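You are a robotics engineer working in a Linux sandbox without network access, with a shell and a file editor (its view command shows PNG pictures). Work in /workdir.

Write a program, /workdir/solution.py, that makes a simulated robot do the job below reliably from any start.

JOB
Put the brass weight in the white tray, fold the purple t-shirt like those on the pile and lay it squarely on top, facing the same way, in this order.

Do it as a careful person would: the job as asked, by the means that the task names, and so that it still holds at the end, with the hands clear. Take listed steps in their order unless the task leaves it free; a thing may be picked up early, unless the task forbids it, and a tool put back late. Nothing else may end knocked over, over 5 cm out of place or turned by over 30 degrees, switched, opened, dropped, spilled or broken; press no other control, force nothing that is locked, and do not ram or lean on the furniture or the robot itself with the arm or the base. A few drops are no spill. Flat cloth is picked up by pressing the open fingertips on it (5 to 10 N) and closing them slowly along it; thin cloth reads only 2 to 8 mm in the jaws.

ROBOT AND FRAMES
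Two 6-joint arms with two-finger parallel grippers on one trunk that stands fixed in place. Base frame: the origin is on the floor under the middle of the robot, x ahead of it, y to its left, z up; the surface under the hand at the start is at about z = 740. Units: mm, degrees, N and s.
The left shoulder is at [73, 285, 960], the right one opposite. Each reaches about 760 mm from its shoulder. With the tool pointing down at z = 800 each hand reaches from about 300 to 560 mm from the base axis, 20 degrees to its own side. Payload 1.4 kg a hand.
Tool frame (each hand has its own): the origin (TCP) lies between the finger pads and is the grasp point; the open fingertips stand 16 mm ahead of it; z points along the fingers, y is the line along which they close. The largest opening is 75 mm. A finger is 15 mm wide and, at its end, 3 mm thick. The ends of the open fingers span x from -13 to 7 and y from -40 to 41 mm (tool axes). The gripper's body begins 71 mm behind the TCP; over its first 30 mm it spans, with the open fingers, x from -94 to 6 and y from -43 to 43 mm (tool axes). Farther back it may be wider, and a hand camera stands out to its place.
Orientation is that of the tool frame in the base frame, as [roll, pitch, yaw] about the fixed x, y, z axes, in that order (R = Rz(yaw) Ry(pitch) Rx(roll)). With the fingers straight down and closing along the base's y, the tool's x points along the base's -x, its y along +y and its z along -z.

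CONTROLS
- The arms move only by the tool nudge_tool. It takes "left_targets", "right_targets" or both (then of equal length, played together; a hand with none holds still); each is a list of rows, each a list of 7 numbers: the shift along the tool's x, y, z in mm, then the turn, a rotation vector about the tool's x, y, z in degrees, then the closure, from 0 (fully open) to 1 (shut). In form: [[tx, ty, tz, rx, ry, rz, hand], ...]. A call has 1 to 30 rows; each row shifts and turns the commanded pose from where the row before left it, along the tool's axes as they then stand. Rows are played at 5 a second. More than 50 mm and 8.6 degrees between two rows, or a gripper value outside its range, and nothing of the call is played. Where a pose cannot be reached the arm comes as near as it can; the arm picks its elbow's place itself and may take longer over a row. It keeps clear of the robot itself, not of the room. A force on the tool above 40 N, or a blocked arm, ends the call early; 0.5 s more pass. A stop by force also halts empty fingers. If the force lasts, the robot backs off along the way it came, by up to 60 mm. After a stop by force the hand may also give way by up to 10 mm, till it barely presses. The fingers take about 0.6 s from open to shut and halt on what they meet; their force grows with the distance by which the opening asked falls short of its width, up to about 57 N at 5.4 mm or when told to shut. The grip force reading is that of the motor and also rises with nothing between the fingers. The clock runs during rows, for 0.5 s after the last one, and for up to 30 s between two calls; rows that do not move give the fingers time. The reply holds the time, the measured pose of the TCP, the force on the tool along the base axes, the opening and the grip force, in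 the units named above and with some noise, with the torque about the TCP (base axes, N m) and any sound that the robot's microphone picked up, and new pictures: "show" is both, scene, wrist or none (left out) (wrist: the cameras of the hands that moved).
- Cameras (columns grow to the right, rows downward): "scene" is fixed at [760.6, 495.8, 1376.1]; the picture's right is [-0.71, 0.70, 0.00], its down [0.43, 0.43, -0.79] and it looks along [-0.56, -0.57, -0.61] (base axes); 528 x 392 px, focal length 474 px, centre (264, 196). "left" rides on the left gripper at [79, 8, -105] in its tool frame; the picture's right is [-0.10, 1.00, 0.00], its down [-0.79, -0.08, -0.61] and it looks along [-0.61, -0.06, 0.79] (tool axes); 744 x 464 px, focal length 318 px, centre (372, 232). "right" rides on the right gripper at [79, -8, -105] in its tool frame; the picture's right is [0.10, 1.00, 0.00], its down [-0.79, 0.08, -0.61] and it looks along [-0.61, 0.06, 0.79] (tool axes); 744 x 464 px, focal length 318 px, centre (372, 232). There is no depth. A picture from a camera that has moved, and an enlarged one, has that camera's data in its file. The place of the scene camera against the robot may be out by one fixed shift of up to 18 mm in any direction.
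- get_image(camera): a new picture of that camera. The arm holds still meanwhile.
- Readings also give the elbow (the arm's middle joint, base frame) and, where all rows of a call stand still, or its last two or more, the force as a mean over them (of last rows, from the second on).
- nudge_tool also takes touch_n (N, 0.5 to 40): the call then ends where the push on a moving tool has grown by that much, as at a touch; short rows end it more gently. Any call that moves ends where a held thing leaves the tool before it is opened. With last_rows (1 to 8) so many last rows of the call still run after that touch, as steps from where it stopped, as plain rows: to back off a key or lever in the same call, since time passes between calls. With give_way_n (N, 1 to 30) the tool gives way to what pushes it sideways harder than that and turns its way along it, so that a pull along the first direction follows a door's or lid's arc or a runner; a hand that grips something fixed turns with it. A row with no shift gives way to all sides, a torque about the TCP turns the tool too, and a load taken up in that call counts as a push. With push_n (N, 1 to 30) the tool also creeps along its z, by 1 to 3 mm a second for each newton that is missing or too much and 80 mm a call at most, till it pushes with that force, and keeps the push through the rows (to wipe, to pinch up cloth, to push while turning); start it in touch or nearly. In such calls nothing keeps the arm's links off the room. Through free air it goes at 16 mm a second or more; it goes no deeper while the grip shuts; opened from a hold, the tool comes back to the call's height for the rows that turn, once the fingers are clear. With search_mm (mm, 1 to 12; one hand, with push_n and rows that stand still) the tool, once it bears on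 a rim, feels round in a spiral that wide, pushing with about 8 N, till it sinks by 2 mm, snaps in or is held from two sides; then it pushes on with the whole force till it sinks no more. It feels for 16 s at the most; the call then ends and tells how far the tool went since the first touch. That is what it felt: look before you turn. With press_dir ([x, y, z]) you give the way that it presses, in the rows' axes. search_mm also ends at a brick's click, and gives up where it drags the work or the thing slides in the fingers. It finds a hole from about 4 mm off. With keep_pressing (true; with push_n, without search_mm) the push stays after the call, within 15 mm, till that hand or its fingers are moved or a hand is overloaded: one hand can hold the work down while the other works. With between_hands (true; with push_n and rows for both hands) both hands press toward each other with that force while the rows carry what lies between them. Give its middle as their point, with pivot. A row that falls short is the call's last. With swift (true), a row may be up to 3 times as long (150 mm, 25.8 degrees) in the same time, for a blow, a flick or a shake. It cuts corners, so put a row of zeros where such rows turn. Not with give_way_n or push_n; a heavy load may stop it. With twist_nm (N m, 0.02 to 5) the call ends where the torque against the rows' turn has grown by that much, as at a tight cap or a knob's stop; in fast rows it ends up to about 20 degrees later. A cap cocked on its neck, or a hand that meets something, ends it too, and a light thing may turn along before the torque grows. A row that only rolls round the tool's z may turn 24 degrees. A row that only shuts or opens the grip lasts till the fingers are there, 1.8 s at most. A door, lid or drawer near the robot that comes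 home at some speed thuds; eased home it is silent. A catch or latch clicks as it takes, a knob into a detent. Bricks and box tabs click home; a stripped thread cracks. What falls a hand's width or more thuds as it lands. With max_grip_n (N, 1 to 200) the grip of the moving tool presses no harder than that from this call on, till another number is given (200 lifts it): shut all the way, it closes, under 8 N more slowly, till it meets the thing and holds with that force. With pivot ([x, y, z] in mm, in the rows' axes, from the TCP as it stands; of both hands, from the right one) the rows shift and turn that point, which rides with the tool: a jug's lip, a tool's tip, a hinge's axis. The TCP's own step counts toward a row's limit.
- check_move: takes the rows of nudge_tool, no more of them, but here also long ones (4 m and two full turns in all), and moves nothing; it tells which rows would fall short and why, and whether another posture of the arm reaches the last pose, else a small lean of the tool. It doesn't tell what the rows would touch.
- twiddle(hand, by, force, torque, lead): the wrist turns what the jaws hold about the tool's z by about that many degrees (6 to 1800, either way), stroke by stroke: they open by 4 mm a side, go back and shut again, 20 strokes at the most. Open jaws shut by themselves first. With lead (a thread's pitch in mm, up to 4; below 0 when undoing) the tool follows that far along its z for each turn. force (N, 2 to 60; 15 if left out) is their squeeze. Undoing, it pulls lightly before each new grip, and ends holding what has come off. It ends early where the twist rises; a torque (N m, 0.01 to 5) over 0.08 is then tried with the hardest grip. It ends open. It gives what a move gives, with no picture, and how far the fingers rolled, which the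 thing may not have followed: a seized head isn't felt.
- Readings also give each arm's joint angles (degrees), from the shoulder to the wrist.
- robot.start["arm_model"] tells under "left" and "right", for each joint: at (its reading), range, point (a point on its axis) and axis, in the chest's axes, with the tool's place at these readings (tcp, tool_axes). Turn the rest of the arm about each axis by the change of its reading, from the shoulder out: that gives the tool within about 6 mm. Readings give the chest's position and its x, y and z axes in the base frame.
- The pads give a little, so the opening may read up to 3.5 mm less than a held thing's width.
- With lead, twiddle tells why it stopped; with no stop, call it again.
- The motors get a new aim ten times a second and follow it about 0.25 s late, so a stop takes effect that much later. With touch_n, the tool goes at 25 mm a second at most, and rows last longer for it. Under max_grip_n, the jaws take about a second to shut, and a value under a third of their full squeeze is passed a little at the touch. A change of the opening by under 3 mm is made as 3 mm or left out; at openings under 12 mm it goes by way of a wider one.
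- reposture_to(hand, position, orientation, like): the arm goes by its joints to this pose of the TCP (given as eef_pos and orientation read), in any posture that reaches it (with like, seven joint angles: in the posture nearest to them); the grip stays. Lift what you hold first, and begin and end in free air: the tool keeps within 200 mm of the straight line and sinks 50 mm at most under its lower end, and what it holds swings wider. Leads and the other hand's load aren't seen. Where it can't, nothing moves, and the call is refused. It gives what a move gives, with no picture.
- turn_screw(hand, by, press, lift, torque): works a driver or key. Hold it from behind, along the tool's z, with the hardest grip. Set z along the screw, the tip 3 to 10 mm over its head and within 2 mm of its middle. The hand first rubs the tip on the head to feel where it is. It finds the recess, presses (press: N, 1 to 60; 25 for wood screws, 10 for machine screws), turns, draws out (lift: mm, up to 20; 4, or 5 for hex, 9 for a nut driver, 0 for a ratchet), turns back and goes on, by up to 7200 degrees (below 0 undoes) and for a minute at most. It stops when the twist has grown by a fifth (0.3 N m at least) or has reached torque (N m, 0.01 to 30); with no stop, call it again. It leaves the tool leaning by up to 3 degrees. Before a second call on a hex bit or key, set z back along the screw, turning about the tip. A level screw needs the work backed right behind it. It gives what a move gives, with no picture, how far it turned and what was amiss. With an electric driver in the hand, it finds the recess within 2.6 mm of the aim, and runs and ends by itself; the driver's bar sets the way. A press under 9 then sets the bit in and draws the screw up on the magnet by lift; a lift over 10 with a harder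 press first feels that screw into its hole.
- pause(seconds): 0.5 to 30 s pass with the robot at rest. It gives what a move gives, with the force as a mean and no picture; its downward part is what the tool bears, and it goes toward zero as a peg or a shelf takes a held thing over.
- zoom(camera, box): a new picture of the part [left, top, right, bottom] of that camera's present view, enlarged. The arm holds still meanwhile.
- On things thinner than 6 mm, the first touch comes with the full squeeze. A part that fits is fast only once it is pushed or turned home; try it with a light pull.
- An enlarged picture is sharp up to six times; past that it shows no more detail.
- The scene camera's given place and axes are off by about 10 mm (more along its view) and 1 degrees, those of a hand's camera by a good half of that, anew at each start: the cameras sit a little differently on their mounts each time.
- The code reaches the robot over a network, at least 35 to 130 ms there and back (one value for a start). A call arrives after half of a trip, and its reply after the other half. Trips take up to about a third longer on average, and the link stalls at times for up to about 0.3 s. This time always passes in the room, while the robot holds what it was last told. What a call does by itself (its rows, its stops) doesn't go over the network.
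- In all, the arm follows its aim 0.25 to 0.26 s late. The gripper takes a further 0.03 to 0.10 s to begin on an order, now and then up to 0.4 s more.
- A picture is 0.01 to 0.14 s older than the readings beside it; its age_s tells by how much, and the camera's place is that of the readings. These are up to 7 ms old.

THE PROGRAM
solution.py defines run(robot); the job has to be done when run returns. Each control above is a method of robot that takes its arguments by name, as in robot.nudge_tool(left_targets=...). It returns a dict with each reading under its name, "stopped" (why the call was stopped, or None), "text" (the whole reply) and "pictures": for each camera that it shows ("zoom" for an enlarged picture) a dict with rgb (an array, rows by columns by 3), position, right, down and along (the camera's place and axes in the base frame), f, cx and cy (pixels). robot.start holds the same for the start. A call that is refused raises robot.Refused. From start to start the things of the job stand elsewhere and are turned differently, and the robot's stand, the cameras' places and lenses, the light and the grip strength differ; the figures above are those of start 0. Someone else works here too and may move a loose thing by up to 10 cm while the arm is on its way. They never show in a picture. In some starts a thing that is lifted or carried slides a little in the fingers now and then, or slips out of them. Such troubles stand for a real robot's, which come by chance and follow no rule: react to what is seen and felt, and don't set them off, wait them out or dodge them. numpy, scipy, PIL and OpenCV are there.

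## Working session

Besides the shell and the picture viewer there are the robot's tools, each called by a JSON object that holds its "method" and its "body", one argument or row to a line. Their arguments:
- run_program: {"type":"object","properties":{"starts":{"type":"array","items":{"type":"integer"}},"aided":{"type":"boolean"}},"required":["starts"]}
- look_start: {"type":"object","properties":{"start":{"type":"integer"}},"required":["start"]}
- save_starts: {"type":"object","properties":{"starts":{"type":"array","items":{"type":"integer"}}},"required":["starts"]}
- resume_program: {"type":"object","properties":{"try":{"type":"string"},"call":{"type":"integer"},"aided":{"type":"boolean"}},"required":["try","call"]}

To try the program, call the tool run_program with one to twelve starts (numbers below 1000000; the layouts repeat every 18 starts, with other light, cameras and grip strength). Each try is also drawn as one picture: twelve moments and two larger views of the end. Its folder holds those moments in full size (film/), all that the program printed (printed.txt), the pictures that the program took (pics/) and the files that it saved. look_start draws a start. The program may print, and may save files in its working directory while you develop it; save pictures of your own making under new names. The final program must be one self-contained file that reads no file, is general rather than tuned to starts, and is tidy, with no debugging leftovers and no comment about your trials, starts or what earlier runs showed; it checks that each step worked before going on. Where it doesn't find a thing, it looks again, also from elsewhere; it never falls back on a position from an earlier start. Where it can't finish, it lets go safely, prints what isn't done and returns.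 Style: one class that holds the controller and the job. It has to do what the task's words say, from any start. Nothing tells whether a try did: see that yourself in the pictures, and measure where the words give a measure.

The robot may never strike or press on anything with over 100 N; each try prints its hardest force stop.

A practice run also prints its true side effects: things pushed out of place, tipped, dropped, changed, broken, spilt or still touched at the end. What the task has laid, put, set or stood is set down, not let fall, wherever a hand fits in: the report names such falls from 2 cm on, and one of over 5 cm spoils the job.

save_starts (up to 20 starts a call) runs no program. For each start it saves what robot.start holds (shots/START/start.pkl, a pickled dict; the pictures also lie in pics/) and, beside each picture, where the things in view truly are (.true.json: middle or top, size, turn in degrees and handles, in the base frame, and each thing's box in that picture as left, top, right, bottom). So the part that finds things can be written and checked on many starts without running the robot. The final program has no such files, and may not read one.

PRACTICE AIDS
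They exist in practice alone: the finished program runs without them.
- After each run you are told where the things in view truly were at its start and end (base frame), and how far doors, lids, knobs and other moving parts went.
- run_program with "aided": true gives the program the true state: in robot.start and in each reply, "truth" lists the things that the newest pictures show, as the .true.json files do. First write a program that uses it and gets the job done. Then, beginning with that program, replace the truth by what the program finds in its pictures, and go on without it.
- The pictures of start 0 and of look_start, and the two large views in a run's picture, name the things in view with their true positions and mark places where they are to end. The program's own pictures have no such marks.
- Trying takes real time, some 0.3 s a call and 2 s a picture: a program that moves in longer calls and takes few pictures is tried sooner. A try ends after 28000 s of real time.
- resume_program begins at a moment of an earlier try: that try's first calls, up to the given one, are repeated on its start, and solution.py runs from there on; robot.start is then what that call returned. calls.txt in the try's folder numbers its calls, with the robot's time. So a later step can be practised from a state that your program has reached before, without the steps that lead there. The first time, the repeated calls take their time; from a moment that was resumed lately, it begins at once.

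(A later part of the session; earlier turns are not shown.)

{"method": "run_program", "body": {
  "starts": [0,1,2,3,4,5,11,12,13,14,16,17],
  "aided": true
}}

```text
start 0: the program ran to its end; ended at 131 s after 96 calls; force stops 0; side effects: none; picture: runs/024_start0/film.png
truly, at the start (base frame, mm): brass weight middle [332.0, -154.0, 757.0], turned 71.0 degrees; white tray top [392.0, 241.0, 752.0], turned 90.0 degrees; purple t-shirt middle [479.0, -355.0, 742.0], its own corners (two of the hem, then the upper outer ends) [[248.0, -188.0, 742.0], [248.0, -521.0, 742.0], [594.0, -607.0, 743.0], [594.0, -103.0, 743.0]], the middle of its top edge [682.0, -355.0, 742.0], 100% lying open; folded purple t-shirt middle [388.0, 68.0, 779.0], turned -88.0 degrees; folded purple t-shirt middle [398.0, 73.0, 758.0], turned -91.0 degrees; shirt pile board middle [384.0, 123.0, 744.0], turned -90.0 degrees; white tray middle [392.0, 241.0, 759.0], turned -90.0 degrees
truly, at the end (base frame, mm): brass weight middle [397.0, 238.0, 769.0], turned 118.0 degrees; white tray top [392.0, 241.0, 752.0], turned 90.0 degrees; purple t-shirt middle [369.0, 74.0, 803.0], its own corners (two of the hem, then the upper outer ends) [[448.0, 96.0, 801.0], [459.0, 42.0, 800.0], [428.0, 90.0, 804.0], [427.0, 20.0, 818.0]], the middle of its top edge [485.0, 67.0, 791.0], 28% lying open; folded purple t-shirt middle [393.0, 71.0, 779.0], turned -91.0 degrees; folded purple t-shirt middle [399.0, 74.0, 758.0], turned -91.0 degrees; shirt pile board middle [384.0, 123.0, 744.0], turned -90.0 degrees; white tray middle [392.0, 241.0, 759.0], turned -90.0 degrees

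start 1: the program ran to its end; ended at 74 s after 64 calls; force stops 0; side effects: demo tee is still touched; picture: runs/024_start1/film.png
truly, at the start (base frame, mm): brass weight middle [311.0, -43.0, 757.0], turned 118.0 degrees; white tray top [374.0, 333.0, 752.0], turned 102.0 degrees; purple t-shirt middle [429.0, -255.0, 742.0], its own corners (two of the hem, then the upper outer ends) [[198.0, -88.0, 742.0], [198.0, -421.0, 742.0], [544.0, -507.0, 743.0], [544.0, -3.0, 743.0]], the middle of its top edge [632.0, -255.0, 742.0], 100% lying open; folded purple t-shirt middle [403.0, 163.0, 779.0], turned -77.0 degrees; folded purple t-shirt middle [414.0, 176.0, 758.0], turned -80.0 degrees; shirt pile board middle [389.0, 216.0, 744.0], turned -78.0 degrees; white tray middle [374.0, 333.0, 759.0], turned -78.0 degrees
truly, at the end (base frame, mm): brass weight middle [380.0, 335.0, 769.0], turned 179.0 degrees; white tray top [374.0, 333.0, 752.0], turned 102.0 degrees; purple t-shirt middle [513.0, -455.0, 942.0], its own corners (two of the hem, then the upper outer ends) [[294.0, -448.0, 935.0], [282.0, -471.0, 835.0], [624.0, -471.0, 744.0], [651.0, -436.0, 901.0]], the middle of its top edge [703.0, -457.0, 997.0], 13% lying open

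start 2: the program ran to its end; ended at 109 s after 89 calls; force stops 0; side effects: none; picture: runs/024_start2/film.png
truly, at the start (base frame, mm): brass weight middle [299.0, -107.0, 757.0], turned 85.0 degrees; white tray top [378.0, 251.0, 752.0], turned 90.0 degrees; purple t-shirt middle [479.0, -305.0, 742.0], its own corners (two of the hem, then the upper outer ends) [[248.0, -138.0, 742.0], [248.0, -471.0, 742.0], [594.0, -557.0, 743.0], [594.0, -53.0, 743.0]], the middle of its top edge [682.0, -305.0, 742.0], 100% lying open; folded purple t-shirt middle [373.0, 79.0, 779.0], turned -88.0 degrees; folded purple t-shirt middle [383.0, 83.0, 758.0], turned -91.0 degrees; shirt pile board middle [370.0, 133.0, 744.0], turned -90.0 degrees; white tray middle [378.0, 251.0, 759.0], turned -90.0 degrees
truly, at the end (base frame, mm): brass weight middle [385.0, 249.0, 769.0], turned 135.0 degrees; white tray top [378.0, 251.0, 752.0], turned 90.0 degrees; purple t-shirt middle [357.0, 85.0, 806.0], its own corners (two of the hem, then the upper outer ends) [[443.0, 114.0, 792.0], [444.0, 59.0, 798.0], [417.0, 73.0, 805.0], [413.0, 21.0, 816.0]], the middle of its top edge [471.0, 92.0, 791.0], 26% lying open; folded purple t-shirt middle [377.0, 82.0, 779.0], turned -89.0 degrees; folded purple t-shirt middle [387.0, 86.0, 758.0], turned -92.0 degrees; shirt pile board middle [370.0, 133.0, 744.0], turned -90.0 degrees; white tray middle [378.0, 251.0, 759.0], turned -90.0 degrees

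start 3: the program ran to its end; ended at 162 s after 112 calls; force stops 0; side effects: none; picture: runs/024_start3/film.png
truly, at the start (base frame, mm): brass weight middle [297.0, -169.0, 757.0], turned 67.0 degrees; white tray top [501.0, 200.0, 752.0], turned 93.0 degrees; purple t-shirt middle [530.0, -405.0, 742.0], its own corners (two of the hem, then the upper outer ends) [[298.0, -238.0, 742.0], [298.0, -571.0, 742.0], [644.0, -657.0, 743.0], [644.0, -152.0, 743.0]], the middle of its top edge [732.0, -405.0, 742.0], 100% lying open; folded purple t-shirt middle [505.0, 27.0, 779.0], turned -86.0 degrees; folded purple t-shirt middle [517.0, 34.0, 758.0], turned -88.0 degrees; shirt pile board middle [499.0, 82.0, 744.0], turned -87.0 degrees; white tray middle [501.0, 200.0, 759.0], turned -87.0 degrees
truly, at the end (base frame, mm): brass weight middle [514.0, 210.0, 769.0], turned 117.0 degrees; white tray top [501.0, 200.0, 752.0], turned 93.0 degrees; purple t-shirt middle [480.0, 16.0, 806.0], its own corners (two of the hem, then the upper outer ends) [[543.0, 28.0, 799.0], [546.0, -8.0, 804.0], [535.0, 31.0, 804.0], [542.0, -51.0, 809.0]], the middle of its top edge [593.0, 11.0, 791.0], 26% lying open; folded purple t-shirt middle [505.0, 29.0, 779.0], turned -86.0 degrees; folded purple t-shirt middle [517.0, 34.0, 758.0], turned -88.0 degrees; shirt pile board middle [499.0, 82.0, 744.0], turned -87.0 degrees; white tray middle [501.0, 200.0, 759.0], turned -87.0 degrees

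start 4: the program ran to its end; ended at 133 s after 103 calls; force stops 0; side effects: none; picture: runs/024_start4/film.png
truly, at the start (base frame, mm): brass weight middle [471.0, -148.0, 757.0], turned 90.0 degrees; white tray top [526.0, 241.0, 752.0], turned 83.0 degrees; purple t-shirt middle [579.0, -355.0, 742.0], its own corners (two of the hem, then the upper outer ends) [[348.0, -188.0, 742.0], [348.0, -521.0, 742.0], [694.0, -607.0, 743.0], [694.0, -103.0, 743.0]], the middle of its top edge [782.0, -355.0, 742.0], 100% lying open; folded purple t-shirt middle [499.0, 71.0, 779.0], turned -96.0 degrees; folded purple t-shirt middle [509.0, 68.0, 758.0], turned -99.0 degrees; shirt pile board middle [503.0, 125.0, 744.0], turned -97.0 degrees; white tray middle [526.0, 241.0, 759.0], turned -97.0 degrees
truly, at the end (base frame, mm): brass weight middle [545.0, 240.0, 769.0], turned 132.0 degrees; white tray top [526.0, 241.0, 752.0], turned 83.0 degrees; purple t-shirt middle [475.0, 73.0, 804.0], its own corners (two of the hem, then the upper outer ends) [[553.0, 72.0, 798.0], [547.0, 35.0, 796.0], [551.0, 104.0, 800.0], [516.0, 1.0, 812.0]], the middle of its top edge [586.0, 52.0, 792.0], 26% lying open; folded purple t-shirt middle [499.0, 71.0, 779.0], turned -96.0 degrees; folded purple t-shirt middle [509.0, 68.0, 758.0], turned -98.0 degrees; shirt pile board middle [503.0, 125.0, 744.0], turned -97.0 degrees; white tray middle [526.0, 241.0, 759.0], turned -97.0 degrees

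start 5: the program ran to its end; ended at 135 s after 99 calls; force stops 0; side effects: none; picture: runs/024_start5/film.png
truly, at the start (base frame, mm): brass weight middle [386.0, -4.0, 757.0], turned 71.0 degrees; white tray top [494.0, 400.0, 752.0], turned 86.0 degrees; purple t-shirt middle [579.0, -205.0, 742.0], its own corners (two of the hem, then the upper outer ends) [[348.0, -38.0, 742.0], [348.0, -371.0, 742.0], [694.0, -457.0, 743.0], [694.0, 48.0, 743.0]], the middle of its top edge [782.0, -205.0, 742.0], 100% lying open; folded purple t-shirt middle [476.0, 228.0, 779.0], turned -93.0 degrees; folded purple t-shirt middle [486.0, 228.0, 758.0], turned -96.0 degrees; shirt pile board middle [477.0, 283.0, 744.0], turned -94.0 degrees; white tray middle [494.0, 400.0, 759.0], turned -94.0 degrees
truly, at the end (base frame, mm): brass weight middle [499.0, 401.0, 769.0], turned 130.0 degrees; white tray top [494.0, 400.0, 752.0], turned 86.0 degrees; purple t-shirt middle [455.0, 230.0, 805.0], its own corners (two of the hem, then the upper outer ends) [[529.0, 297.0, 804.0], [540.0, 222.0, 808.0], [504.0, 266.0, 813.0], [494.0, 161.0, 813.0]], the middle of its top edge [568.0, 220.0, 791.0], 27% lying open; folded purple t-shirt middle [476.0, 228.0, 779.0], turned -93.0 degrees; folded purple t-shirt middle [486.0, 228.0, 758.0], turned -96.0 degrees; shirt pile board middle [477.0, 283.0, 744.0], turned -94.0 degrees; white tray middle [494.0, 400.0, 759.0], turned -94.0 degrees

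start 11: the program ran to its end; ended at 127 s after 100 calls; force stops 0; side effects: none; picture: runs/024_start11/film.png
truly, at the start (base frame, mm): brass weight middle [460.0, -69.0, 757.0], turned 61.0 degrees; white tray top [530.0, 293.0, 752.0], turned 88.0 degrees; purple t-shirt middle [579.0, -305.0, 742.0], its own corners (two of the hem, then the upper outer ends) [[348.0, -138.0, 742.0], [348.0, -471.0, 742.0], [694.0, -557.0, 743.0], [694.0, -53.0, 743.0]], the middle of its top edge [782.0, -305.0, 742.0], 100% lying open; folded purple t-shirt middle [517.0, 121.0, 779.0], turned -91.0 degrees; folded purple t-shirt middle [527.0, 123.0, 758.0], turned -94.0 degrees; shirt pile board middle [517.0, 176.0, 744.0], turned -92.0 degrees; white tray middle [530.0, 293.0, 759.0], turned -92.0 degrees
truly, at the end (base frame, mm): brass weight middle [543.0, 296.0, 769.0], turned 103.0 degrees; white tray top [530.0, 293.0, 752.0], turned 88.0 degrees; purple t-shirt middle [500.0, 127.0, 803.0], its own corners (two of the hem, then the upper outer ends) [[592.0, 173.0, 804.0], [589.0, 89.0, 810.0], [556.0, 131.0, 805.0], [562.0, 83.0, 810.0]], the middle of its top edge [612.0, 133.0, 791.0], 29% lying open; folded purple t-shirt middle [517.0, 121.0, 779.0], turned -91.0 degrees; folded purple t-shirt middle [528.0, 123.0, 758.0], turned -94.0 degrees; shirt pile board middle [517.0, 176.0, 744.0], turned -92.0 degrees; white tray middle [530.0, 293.0, 759.0], turned -92.0 degrees

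start 12: the program ran to its end; ended at 68 s after 65 calls; force stops 0; side effects: demo tee is still touched; picture: runs/024_start12/film.png
truly, at the start (base frame, mm): brass weight middle [353.0, -55.0, 757.0], turned 84.0 degrees; white tray top [479.0, 350.0, 752.0], turned 102.0 degrees; purple t-shirt middle [529.0, -255.0, 742.0], its own corners (two of the hem, then the upper outer ends) [[298.0, -88.0, 742.0], [298.0, -421.0, 742.0], [644.0, -507.0, 743.0], [644.0, -3.0, 743.0]], the middle of its top edge [732.0, -255.0, 742.0], 100% lying open; folded purple t-shirt middle [509.0, 180.0, 779.0], turned -77.0 degrees; folded purple t-shirt middle [519.0, 192.0, 758.0], turned -80.0 degrees; shirt pile board middle [495.0, 233.0, 744.0], turned -78.0 degrees; white tray middle [479.0, 350.0, 759.0], turned -78.0 degrees
truly, at the end (base frame, mm): brass weight middle [488.0, 350.0, 769.0], turned 141.0 degrees; white tray top [479.0, 350.0, 752.0], turned 102.0 degrees; purple t-shirt middle [503.0, -461.0, 937.0], its own corners (two of the hem, then the upper outer ends) [[285.0, -427.0, 944.0], [262.0, -458.0, 861.0], [585.0, -462.0, 741.0], [640.0, -449.0, 880.0]], the middle of its top edge [698.0, -474.0, 971.0], 14% lying open

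start 13: the program ran to its end; ended at 75 s after 65 calls; force stops 0; side effects: demo tee is still touched; picture: runs/024_start13/film.png
truly, at the start (base frame, mm): brass weight middle [324.0, -23.0, 757.0], turned 72.0 degrees; white tray top [469.0, 348.0, 752.0], turned 84.0 degrees; purple t-shirt middle [529.0, -255.0, 742.0], its own corners (two of the hem, then the upper outer ends) [[298.0, -88.0, 742.0], [298.0, -421.0, 742.0], [644.0, -507.0, 743.0], [644.0, -3.0, 743.0]], the middle of its top edge [732.0, -255.0, 742.0], 100% lying open; folded purple t-shirt middle [445.0, 177.0, 779.0], turned -95.0 degrees; folded purple t-shirt middle [455.0, 175.0, 758.0], turned -98.0 degrees; shirt pile board middle [448.0, 231.0, 744.0], turned -96.0 degrees; white tray middle [469.0, 348.0, 759.0], turned -96.0 degrees
truly, at the end (base frame, mm): brass weight middle [473.0, 348.0, 769.0], turned 130.0 degrees; white tray top [469.0, 348.0, 752.0], turned 84.0 degrees; purple t-shirt middle [512.0, -445.0, 790.0], its own corners (two of the hem, then the upper outer ends) [[287.0, -434.0, 769.0], [286.0, -415.0, 742.0], [617.0, -308.0, 742.0], [634.0, -445.0, 746.0]], the middle of its top edge [706.0, -472.0, 819.0], 34% lying open

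start 14: the program ran to its end; ended at 128 s after 91 calls; force stops 0; side effects: none; picture: runs/024_start14/film.png
truly, at the start (base frame, mm): brass weight middle [244.0, -25.0, 757.0], turned 96.0 degrees; white tray top [434.0, 233.0, 752.0], turned 98.0 degrees; purple t-shirt middle [479.0, -355.0, 742.0], its own corners (two of the hem, then the upper outer ends) [[248.0, -188.0, 742.0], [248.0, -521.0, 742.0], [594.0, -607.0, 743.0], [594.0, -103.0, 743.0]], the middle of its top edge [682.0, -355.0, 742.0], 100% lying open; folded purple t-shirt middle [453.0, 62.0, 779.0], turned -81.0 degrees; folded purple t-shirt middle [464.0, 73.0, 758.0], turned -83.0 degrees; shirt pile board middle [442.0, 115.0, 744.0], turned -82.0 degrees; white tray middle [434.0, 233.0, 759.0], turned -82.0 degrees
truly, at the end (base frame, mm): brass weight middle [439.0, 230.0, 769.0], turned 141.0 degrees; white tray top [434.0, 233.0, 752.0], turned 98.0 degrees; purple t-shirt middle [428.0, 61.0, 805.0], its own corners (two of the hem, then the upper outer ends) [[492.0, 86.0, 805.0], [501.0, 66.0, 799.0], [486.0, 74.0, 801.0], [483.0, -5.0, 807.0]], the middle of its top edge [545.0, 67.0, 791.0], 27% lying open; folded purple t-shirt middle [453.0, 62.0, 779.0], turned -81.0 degrees; folded purple t-shirt middle [464.0, 73.0, 758.0], turned -83.0 degrees; shirt pile board middle [442.0, 115.0, 744.0], turned -82.0 degrees; white tray middle [434.0, 233.0, 759.0], turned -82.0 degrees

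start 16: the program ran to its end; ended at 135 s after 97 calls; force stops 0; side effects: none; picture: runs/024_start16/film.png
truly, at the start (base frame, mm): brass weight middle [306.0, -137.0, 757.0], turned 93.0 degrees; white tray top [413.0, 226.0, 752.0], turned 80.0 degrees; purple t-shirt middle [479.0, -355.0, 742.0], its own corners (two of the hem, then the upper outer ends) [[248.0, -188.0, 742.0], [248.0, -521.0, 742.0], [594.0, -607.0, 743.0], [594.0, -103.0, 743.0]], the middle of its top edge [682.0, -355.0, 742.0], 100% lying open; folded purple t-shirt middle [377.0, 57.0, 779.0], turned -99.0 degrees; folded purple t-shirt middle [387.0, 53.0, 758.0], turned -101.0 degrees; shirt pile board middle [384.0, 111.0, 744.0], turned -100.0 degrees; white tray middle [413.0, 226.0, 759.0], turned -100.0 degrees
truly, at the end (base frame, mm): brass weight middle [426.0, 227.0, 769.0], turned 144.0 degrees; white tray top [413.0, 226.0, 752.0], turned 80.0 degrees; purple t-shirt middle [352.0, 61.0, 803.0], its own corners (two of the hem, then the upper outer ends) [[429.0, 69.0, 799.0], [422.0, 50.0, 801.0], [429.0, 102.0, 804.0], [396.0, -12.0, 810.0]], the middle of its top edge [464.0, 43.0, 791.0], 26% lying open; folded purple t-shirt middle [377.0, 57.0, 779.0], turned -99.0 degrees; folded purple t-shirt middle [387.0, 54.0, 758.0], turned -102.0 degrees; shirt pile board middle [384.0, 111.0, 744.0], turned -100.0 degrees; white tray middle [413.0, 226.0, 759.0], turned -100.0 degrees

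start 17: the program ran to its end; ended at 110 s after 88 calls; force stops 0; side effects: none; picture: runs/024_start17/film.png
truly, at the start (base frame, mm): brass weight middle [349.0, -38.0, 757.0], turned 117.0 degrees; white tray top [416.0, 316.0, 752.0], turned 80.0 degrees; purple t-shirt middle [479.0, -255.0, 742.0], its own corners (two of the hem, then the upper outer ends) [[248.0, -88.0, 742.0], [248.0, -421.0, 742.0], [594.0, -507.0, 743.0], [594.0, -2.0, 743.0]], the middle of its top edge [682.0, -255.0, 742.0], 100% lying open; folded purple t-shirt middle [379.0, 147.0, 779.0], turned -99.0 degrees; folded purple t-shirt middle [389.0, 144.0, 758.0], turned -102.0 degrees; shirt pile board middle [386.0, 201.0, 744.0], turned -100.0 degrees; white tray middle [416.0, 316.0, 759.0], turned -100.0 degrees
truly, at the end (base frame, mm): brass weight middle [431.0, 313.0, 769.0], turned 170.0 degrees; white tray top [416.0, 316.0, 752.0], turned 80.0 degrees; purple t-shirt middle [357.0, 144.0, 802.0], its own corners (two of the hem, then the upper outer ends) [[454.0, 134.0, 801.0], [447.0, 92.0, 795.0], [406.0, 194.0, 799.0], [405.0, 82.0, 808.0]], the middle of its top edge [467.0, 134.0, 794.0], 26% lying open; folded purple t-shirt middle [379.0, 147.0, 779.0], turned -99.0 degrees; folded purple t-shirt middle [389.0, 144.0, 758.0], turned -102.0 degrees; shirt pile board middle [386.0, 201.0, 744.0], turned -100.0 degrees; white tray middle [416.0, 316.0, 759.0], turned -100.0 degrees
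```

```bash
cd /workdir; for s in 1 12 13; do echo == $s; tail -25 runs/024_start$s/log.txt | cut -c1-260; done
```

```text
== 1
press        t=59 n=12 gap=87 | r [ 589 -167  750] d=[ 4  4 19] tilt=17 F=[-2 -1  5] w=34.2 g=0
  look 29 right
NOTE shoulder [412.1  87.8] (array([ 168.9, -217.1,   -5.2,    0.8,    2.3,    0.2]), 365, 0)
pinch        t=63 n=6 gap=87 | r [ 593 -167  750] d=[ 8  4 19] tilt=18 F=[-5  0  5] w=3.1 g=43
fold_sides   t=64 n=3 gap=90 | l [ 244 -115  849] d=[ -1   3 -11] tilt=49 F=[ 0  0 -3] w=2.8 g=49 | r [ 581 -171  829] d=[ -4   0 -12] tilt=18 F=[-6 -2 -2] w=3.1 g=43
fold_sides   t=69 n=15 gap=(-3, 'j4', 'fo') | l [ 312 -435 1040] d=[ 26  34 -24] tilt=102 F=[ 1  0 -1] w=2.5 g=50 | r [ 673 -459 1083] d=[-13   0 -15] tilt=62 F=[ 5 -1  3] w=3.1 g=42
ENDED short []
fold_sides   t=72 n=4 gap=(4, 'j4', 'fo') | l [ 317 -435 1030] d=[ 31  34 -34] tilt=101 F=[ 0 -1  0] w=2.5 g=50 | r [ 674 -461 1071] d=[-12  -2 -27] tilt=62 F=[ 7 -1  4] w=3.1 g=42
ENDED short []
fold_sides   t=74 n=4 gap=(7, 'j4', 'fo') | l [ 320 -435 1034] d=[ 34  34 -30] tilt=102 F=[ 1 -1 -1] w=2.5 g=50 | r [ 677 -461 1064] d=[ -9  -2 -34] tilt=62 F=[-5  1 -2] w=3.1 g=42
ENDED short []
EXC Traceback (most recent call last):
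  File "/workdir/dev/wrap.py", line 40, in run
    d=Dev(robot); d.marks=marks; (job_ or Dev.work)(d)
                                 ~~~~~~~~~~~~~~~~~~^^^
  File "/workdir/dev/job.py", line 986, in work
    strip, shape = self.measure_strip(self.bring_strip_in(self.fold_sides()))
                                                          ~~~~~~~~~~~~~~~^^
  File "/workdir/dev/job.py", line 845, in fold_sides
    and self.move(line(*[(0, 1, 182, 55)] * 3)) and self.mark('top')
        ~~~~~~~~~^^^^^^^^^^^^^^^^^^^^^^^^^^^^^^
  File "/workdir/dev/job.py", line 446, in move
    raise RuntimeError("a place is out of the arms' reach")
RuntimeError: a place is out of the arms' reach

== 12
  look 29 right
NOTE shoulder [416.4  86.2] (array([ 178.8, -198.6,   -4.1,   -0.1,    0. ,    0.1]), 231, 0)
pinch        t=57 n=6 gap=74 | r [ 604 -141  752] d=[11  4 21] tilt=25 F=[1 0 5] w=2.7 g=55
fold_sides   t=58 n=3 gap=78 | l [ 245 -119  851] d=[ 0  6 -9] tilt=49 F=[-1  1 -2] w=2.7 g=48 | r [ 592 -147  832] d=[-1 -2 -9] tilt=22 F=[ 5  2 -1] w=2.7 g=55
fold_sides   t=61 n=12 gap=(9, 'ha', 'fo') | l [ 303 -420 1066] d=[18  6  2] tilt=104 F=[-4 13  0] w=2.5 g=47 | r [ 684 -420 1092] d=[-6 -3 -4] tilt=63 F=[-8  2 -4] w=2.7 g=55
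fold_sides   t=64 n=10 gap=(14, 'j4', 'fo') | l [ 307 -438 1046] d=[ 22 155 164] tilt=102 F=[ 0 -1  0] w=2.5 g=47 | r [ 682 -457 1061] d=[ -8 159 146] tilt=61 F=[ 7 -1  2] w=2.7 g=55
ENDED short []
fold_sides   t=66 n=9 gap=(18, 'j4', 'fo') | l [ 309 -437 1046] d=[ 24 155 164] tilt=102 F=[1 1 0] w=2.5 g=47 | r [ 679 -468 1050] d=[-11 149 136] tilt=60 F=[-1  0  0] w=2.7 g=54
ENDED short []
fold_sides   t=68 n=9 gap=(21, 'j4', 'fo') | l [ 309 -438 1045] d=[ 24 155 163] tilt=102 F=[0 0 0] w=2.5 g=47 | r [ 679 -478 1045] d=[-11 139 131] tilt=60 F=[-1  0  0] w=2.7 g=56
ENDED short []
EXC Traceback (most recent call last):
  File "/workdir/dev/wrap.py", line 40, in run
    d=Dev(robot); d.marks=marks; (job_ or Dev.work)(d)
                                 ~~~~~~~~~~~~~~~~~~^^^
  File "/workdir/dev/job.py", line 986, in work
    strip, shape = self.measure_strip(self.bring_strip_in(self.fold_sides()))
                                                          ~~~~~~~~~~~~~~~^^
  File "/workdir/dev/job.py", line 846, in fold_sides
    and self.move(line((0.5, 1, 100, 66), (1, 1, 0, 68)), speed=150) and self.mark('rev')
        ~~~~~~~~~^^^^^^^^^^^^^^^^^^^^^^^^^^^^^^^^^^^^^^^^^^^^^^^^^^^
  File "/workdir/dev/job.py", line 446, in move
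    raise RuntimeError("a place is out of the arms' reach")
RuntimeError: a place is out of the arms' reach

== 13
  look 29 right
NOTE shoulder [415.6  86.2] (array([ 183.7, -210.8,   -2.2,    0.3,    1. ,    0.1]), 331, 0)
pinch        t=62 n=6 gap=69 | r [ 609 -139  751] d=[11  2 20] tilt=24 F=[-2  0  4] w=2.8 g=54
fold_sides   t=63 n=3 gap=73 | l [ 246 -119  847] d=[  1   4 -13] tilt=48 F=[-1  0 -2] w=2.8 g=54 | r [ 596 -144  829] d=[ -2  -3 -12] tilt=23 F=[ 1  0 -2] w=2.8 g=54
fold_sides   t=66 n=10 gap=(23, 'j4', 'up') | l [ 301 -277 1064] d=[15  5  0] tilt=60 F=[ 0  6 -3] w=2.8 g=54 | r [ 682 -273 1070] d=[ -7   1 -26] tilt=59 F=[-3  0 -2] w=2.8 g=54
fold_sides   t=70 n=11 gap=(14, 'j4', 'up') | l [ 306 -438  894] d=[20 11 12] tilt=90 F=[0 1 1] w=2.8 g=53 | r [ 678 -472  909] d=[-11   1  -5] tilt=49 F=[ 7 -3  2] w=2.8 g=54
ENDED short []
fold_sides   t=73 n=1 gap=74 | l [ 310 -437  890] d=[24 12  8] tilt=89 F=[0 3 0] w=2.8 g=54 | r [ 679 -471  891] d=[-10   2 -23] tilt=49 F=[ 2 -2  0] w=2.8 g=54
ENDED short []
fold_sides   t=75 n=1 gap=77 | l [ 310 -434  863] d=[ 24  15 -19] tilt=87 F=[-2  6  1] w=2.8 g=54 | r [ 679 -471  888] d=[-10   2 -26] tilt=50 F=[-2  1  0] w=2.8 g=54
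ENDED short []
EXC Traceback (most recent call last):
  File "/workdir/dev/wrap.py", line 40, in run
    d=Dev(robot); d.marks=marks; (job_ or Dev.work)(d)
                                 ~~~~~~~~~~~~~~~~~~^^^
  File "/workdir/dev/job.py", line 986, in work
    strip, shape = self.measure_strip(self.bring_strip_in(self.fold_sides()))
                                                          ~~~~~~~~~~~~~~~^^
  File "/workdir/dev/job.py", line 846, in fold_sides
    and self.move(line((0.5, 1, 100, 66), (1, 1, 0, 68)), speed=150) and self.mark('rev')
        ~~~~~~~~~^^^^^^^^^^^^^^^^^^^^^^^^^^^^^^^^^^^^^^^^^^^^^^^^^^^
  File "/workdir/dev/job.py", line 446, in move
    raise RuntimeError("a place is out of the arms' reach")
RuntimeError: a place is out of the arms' reach
```

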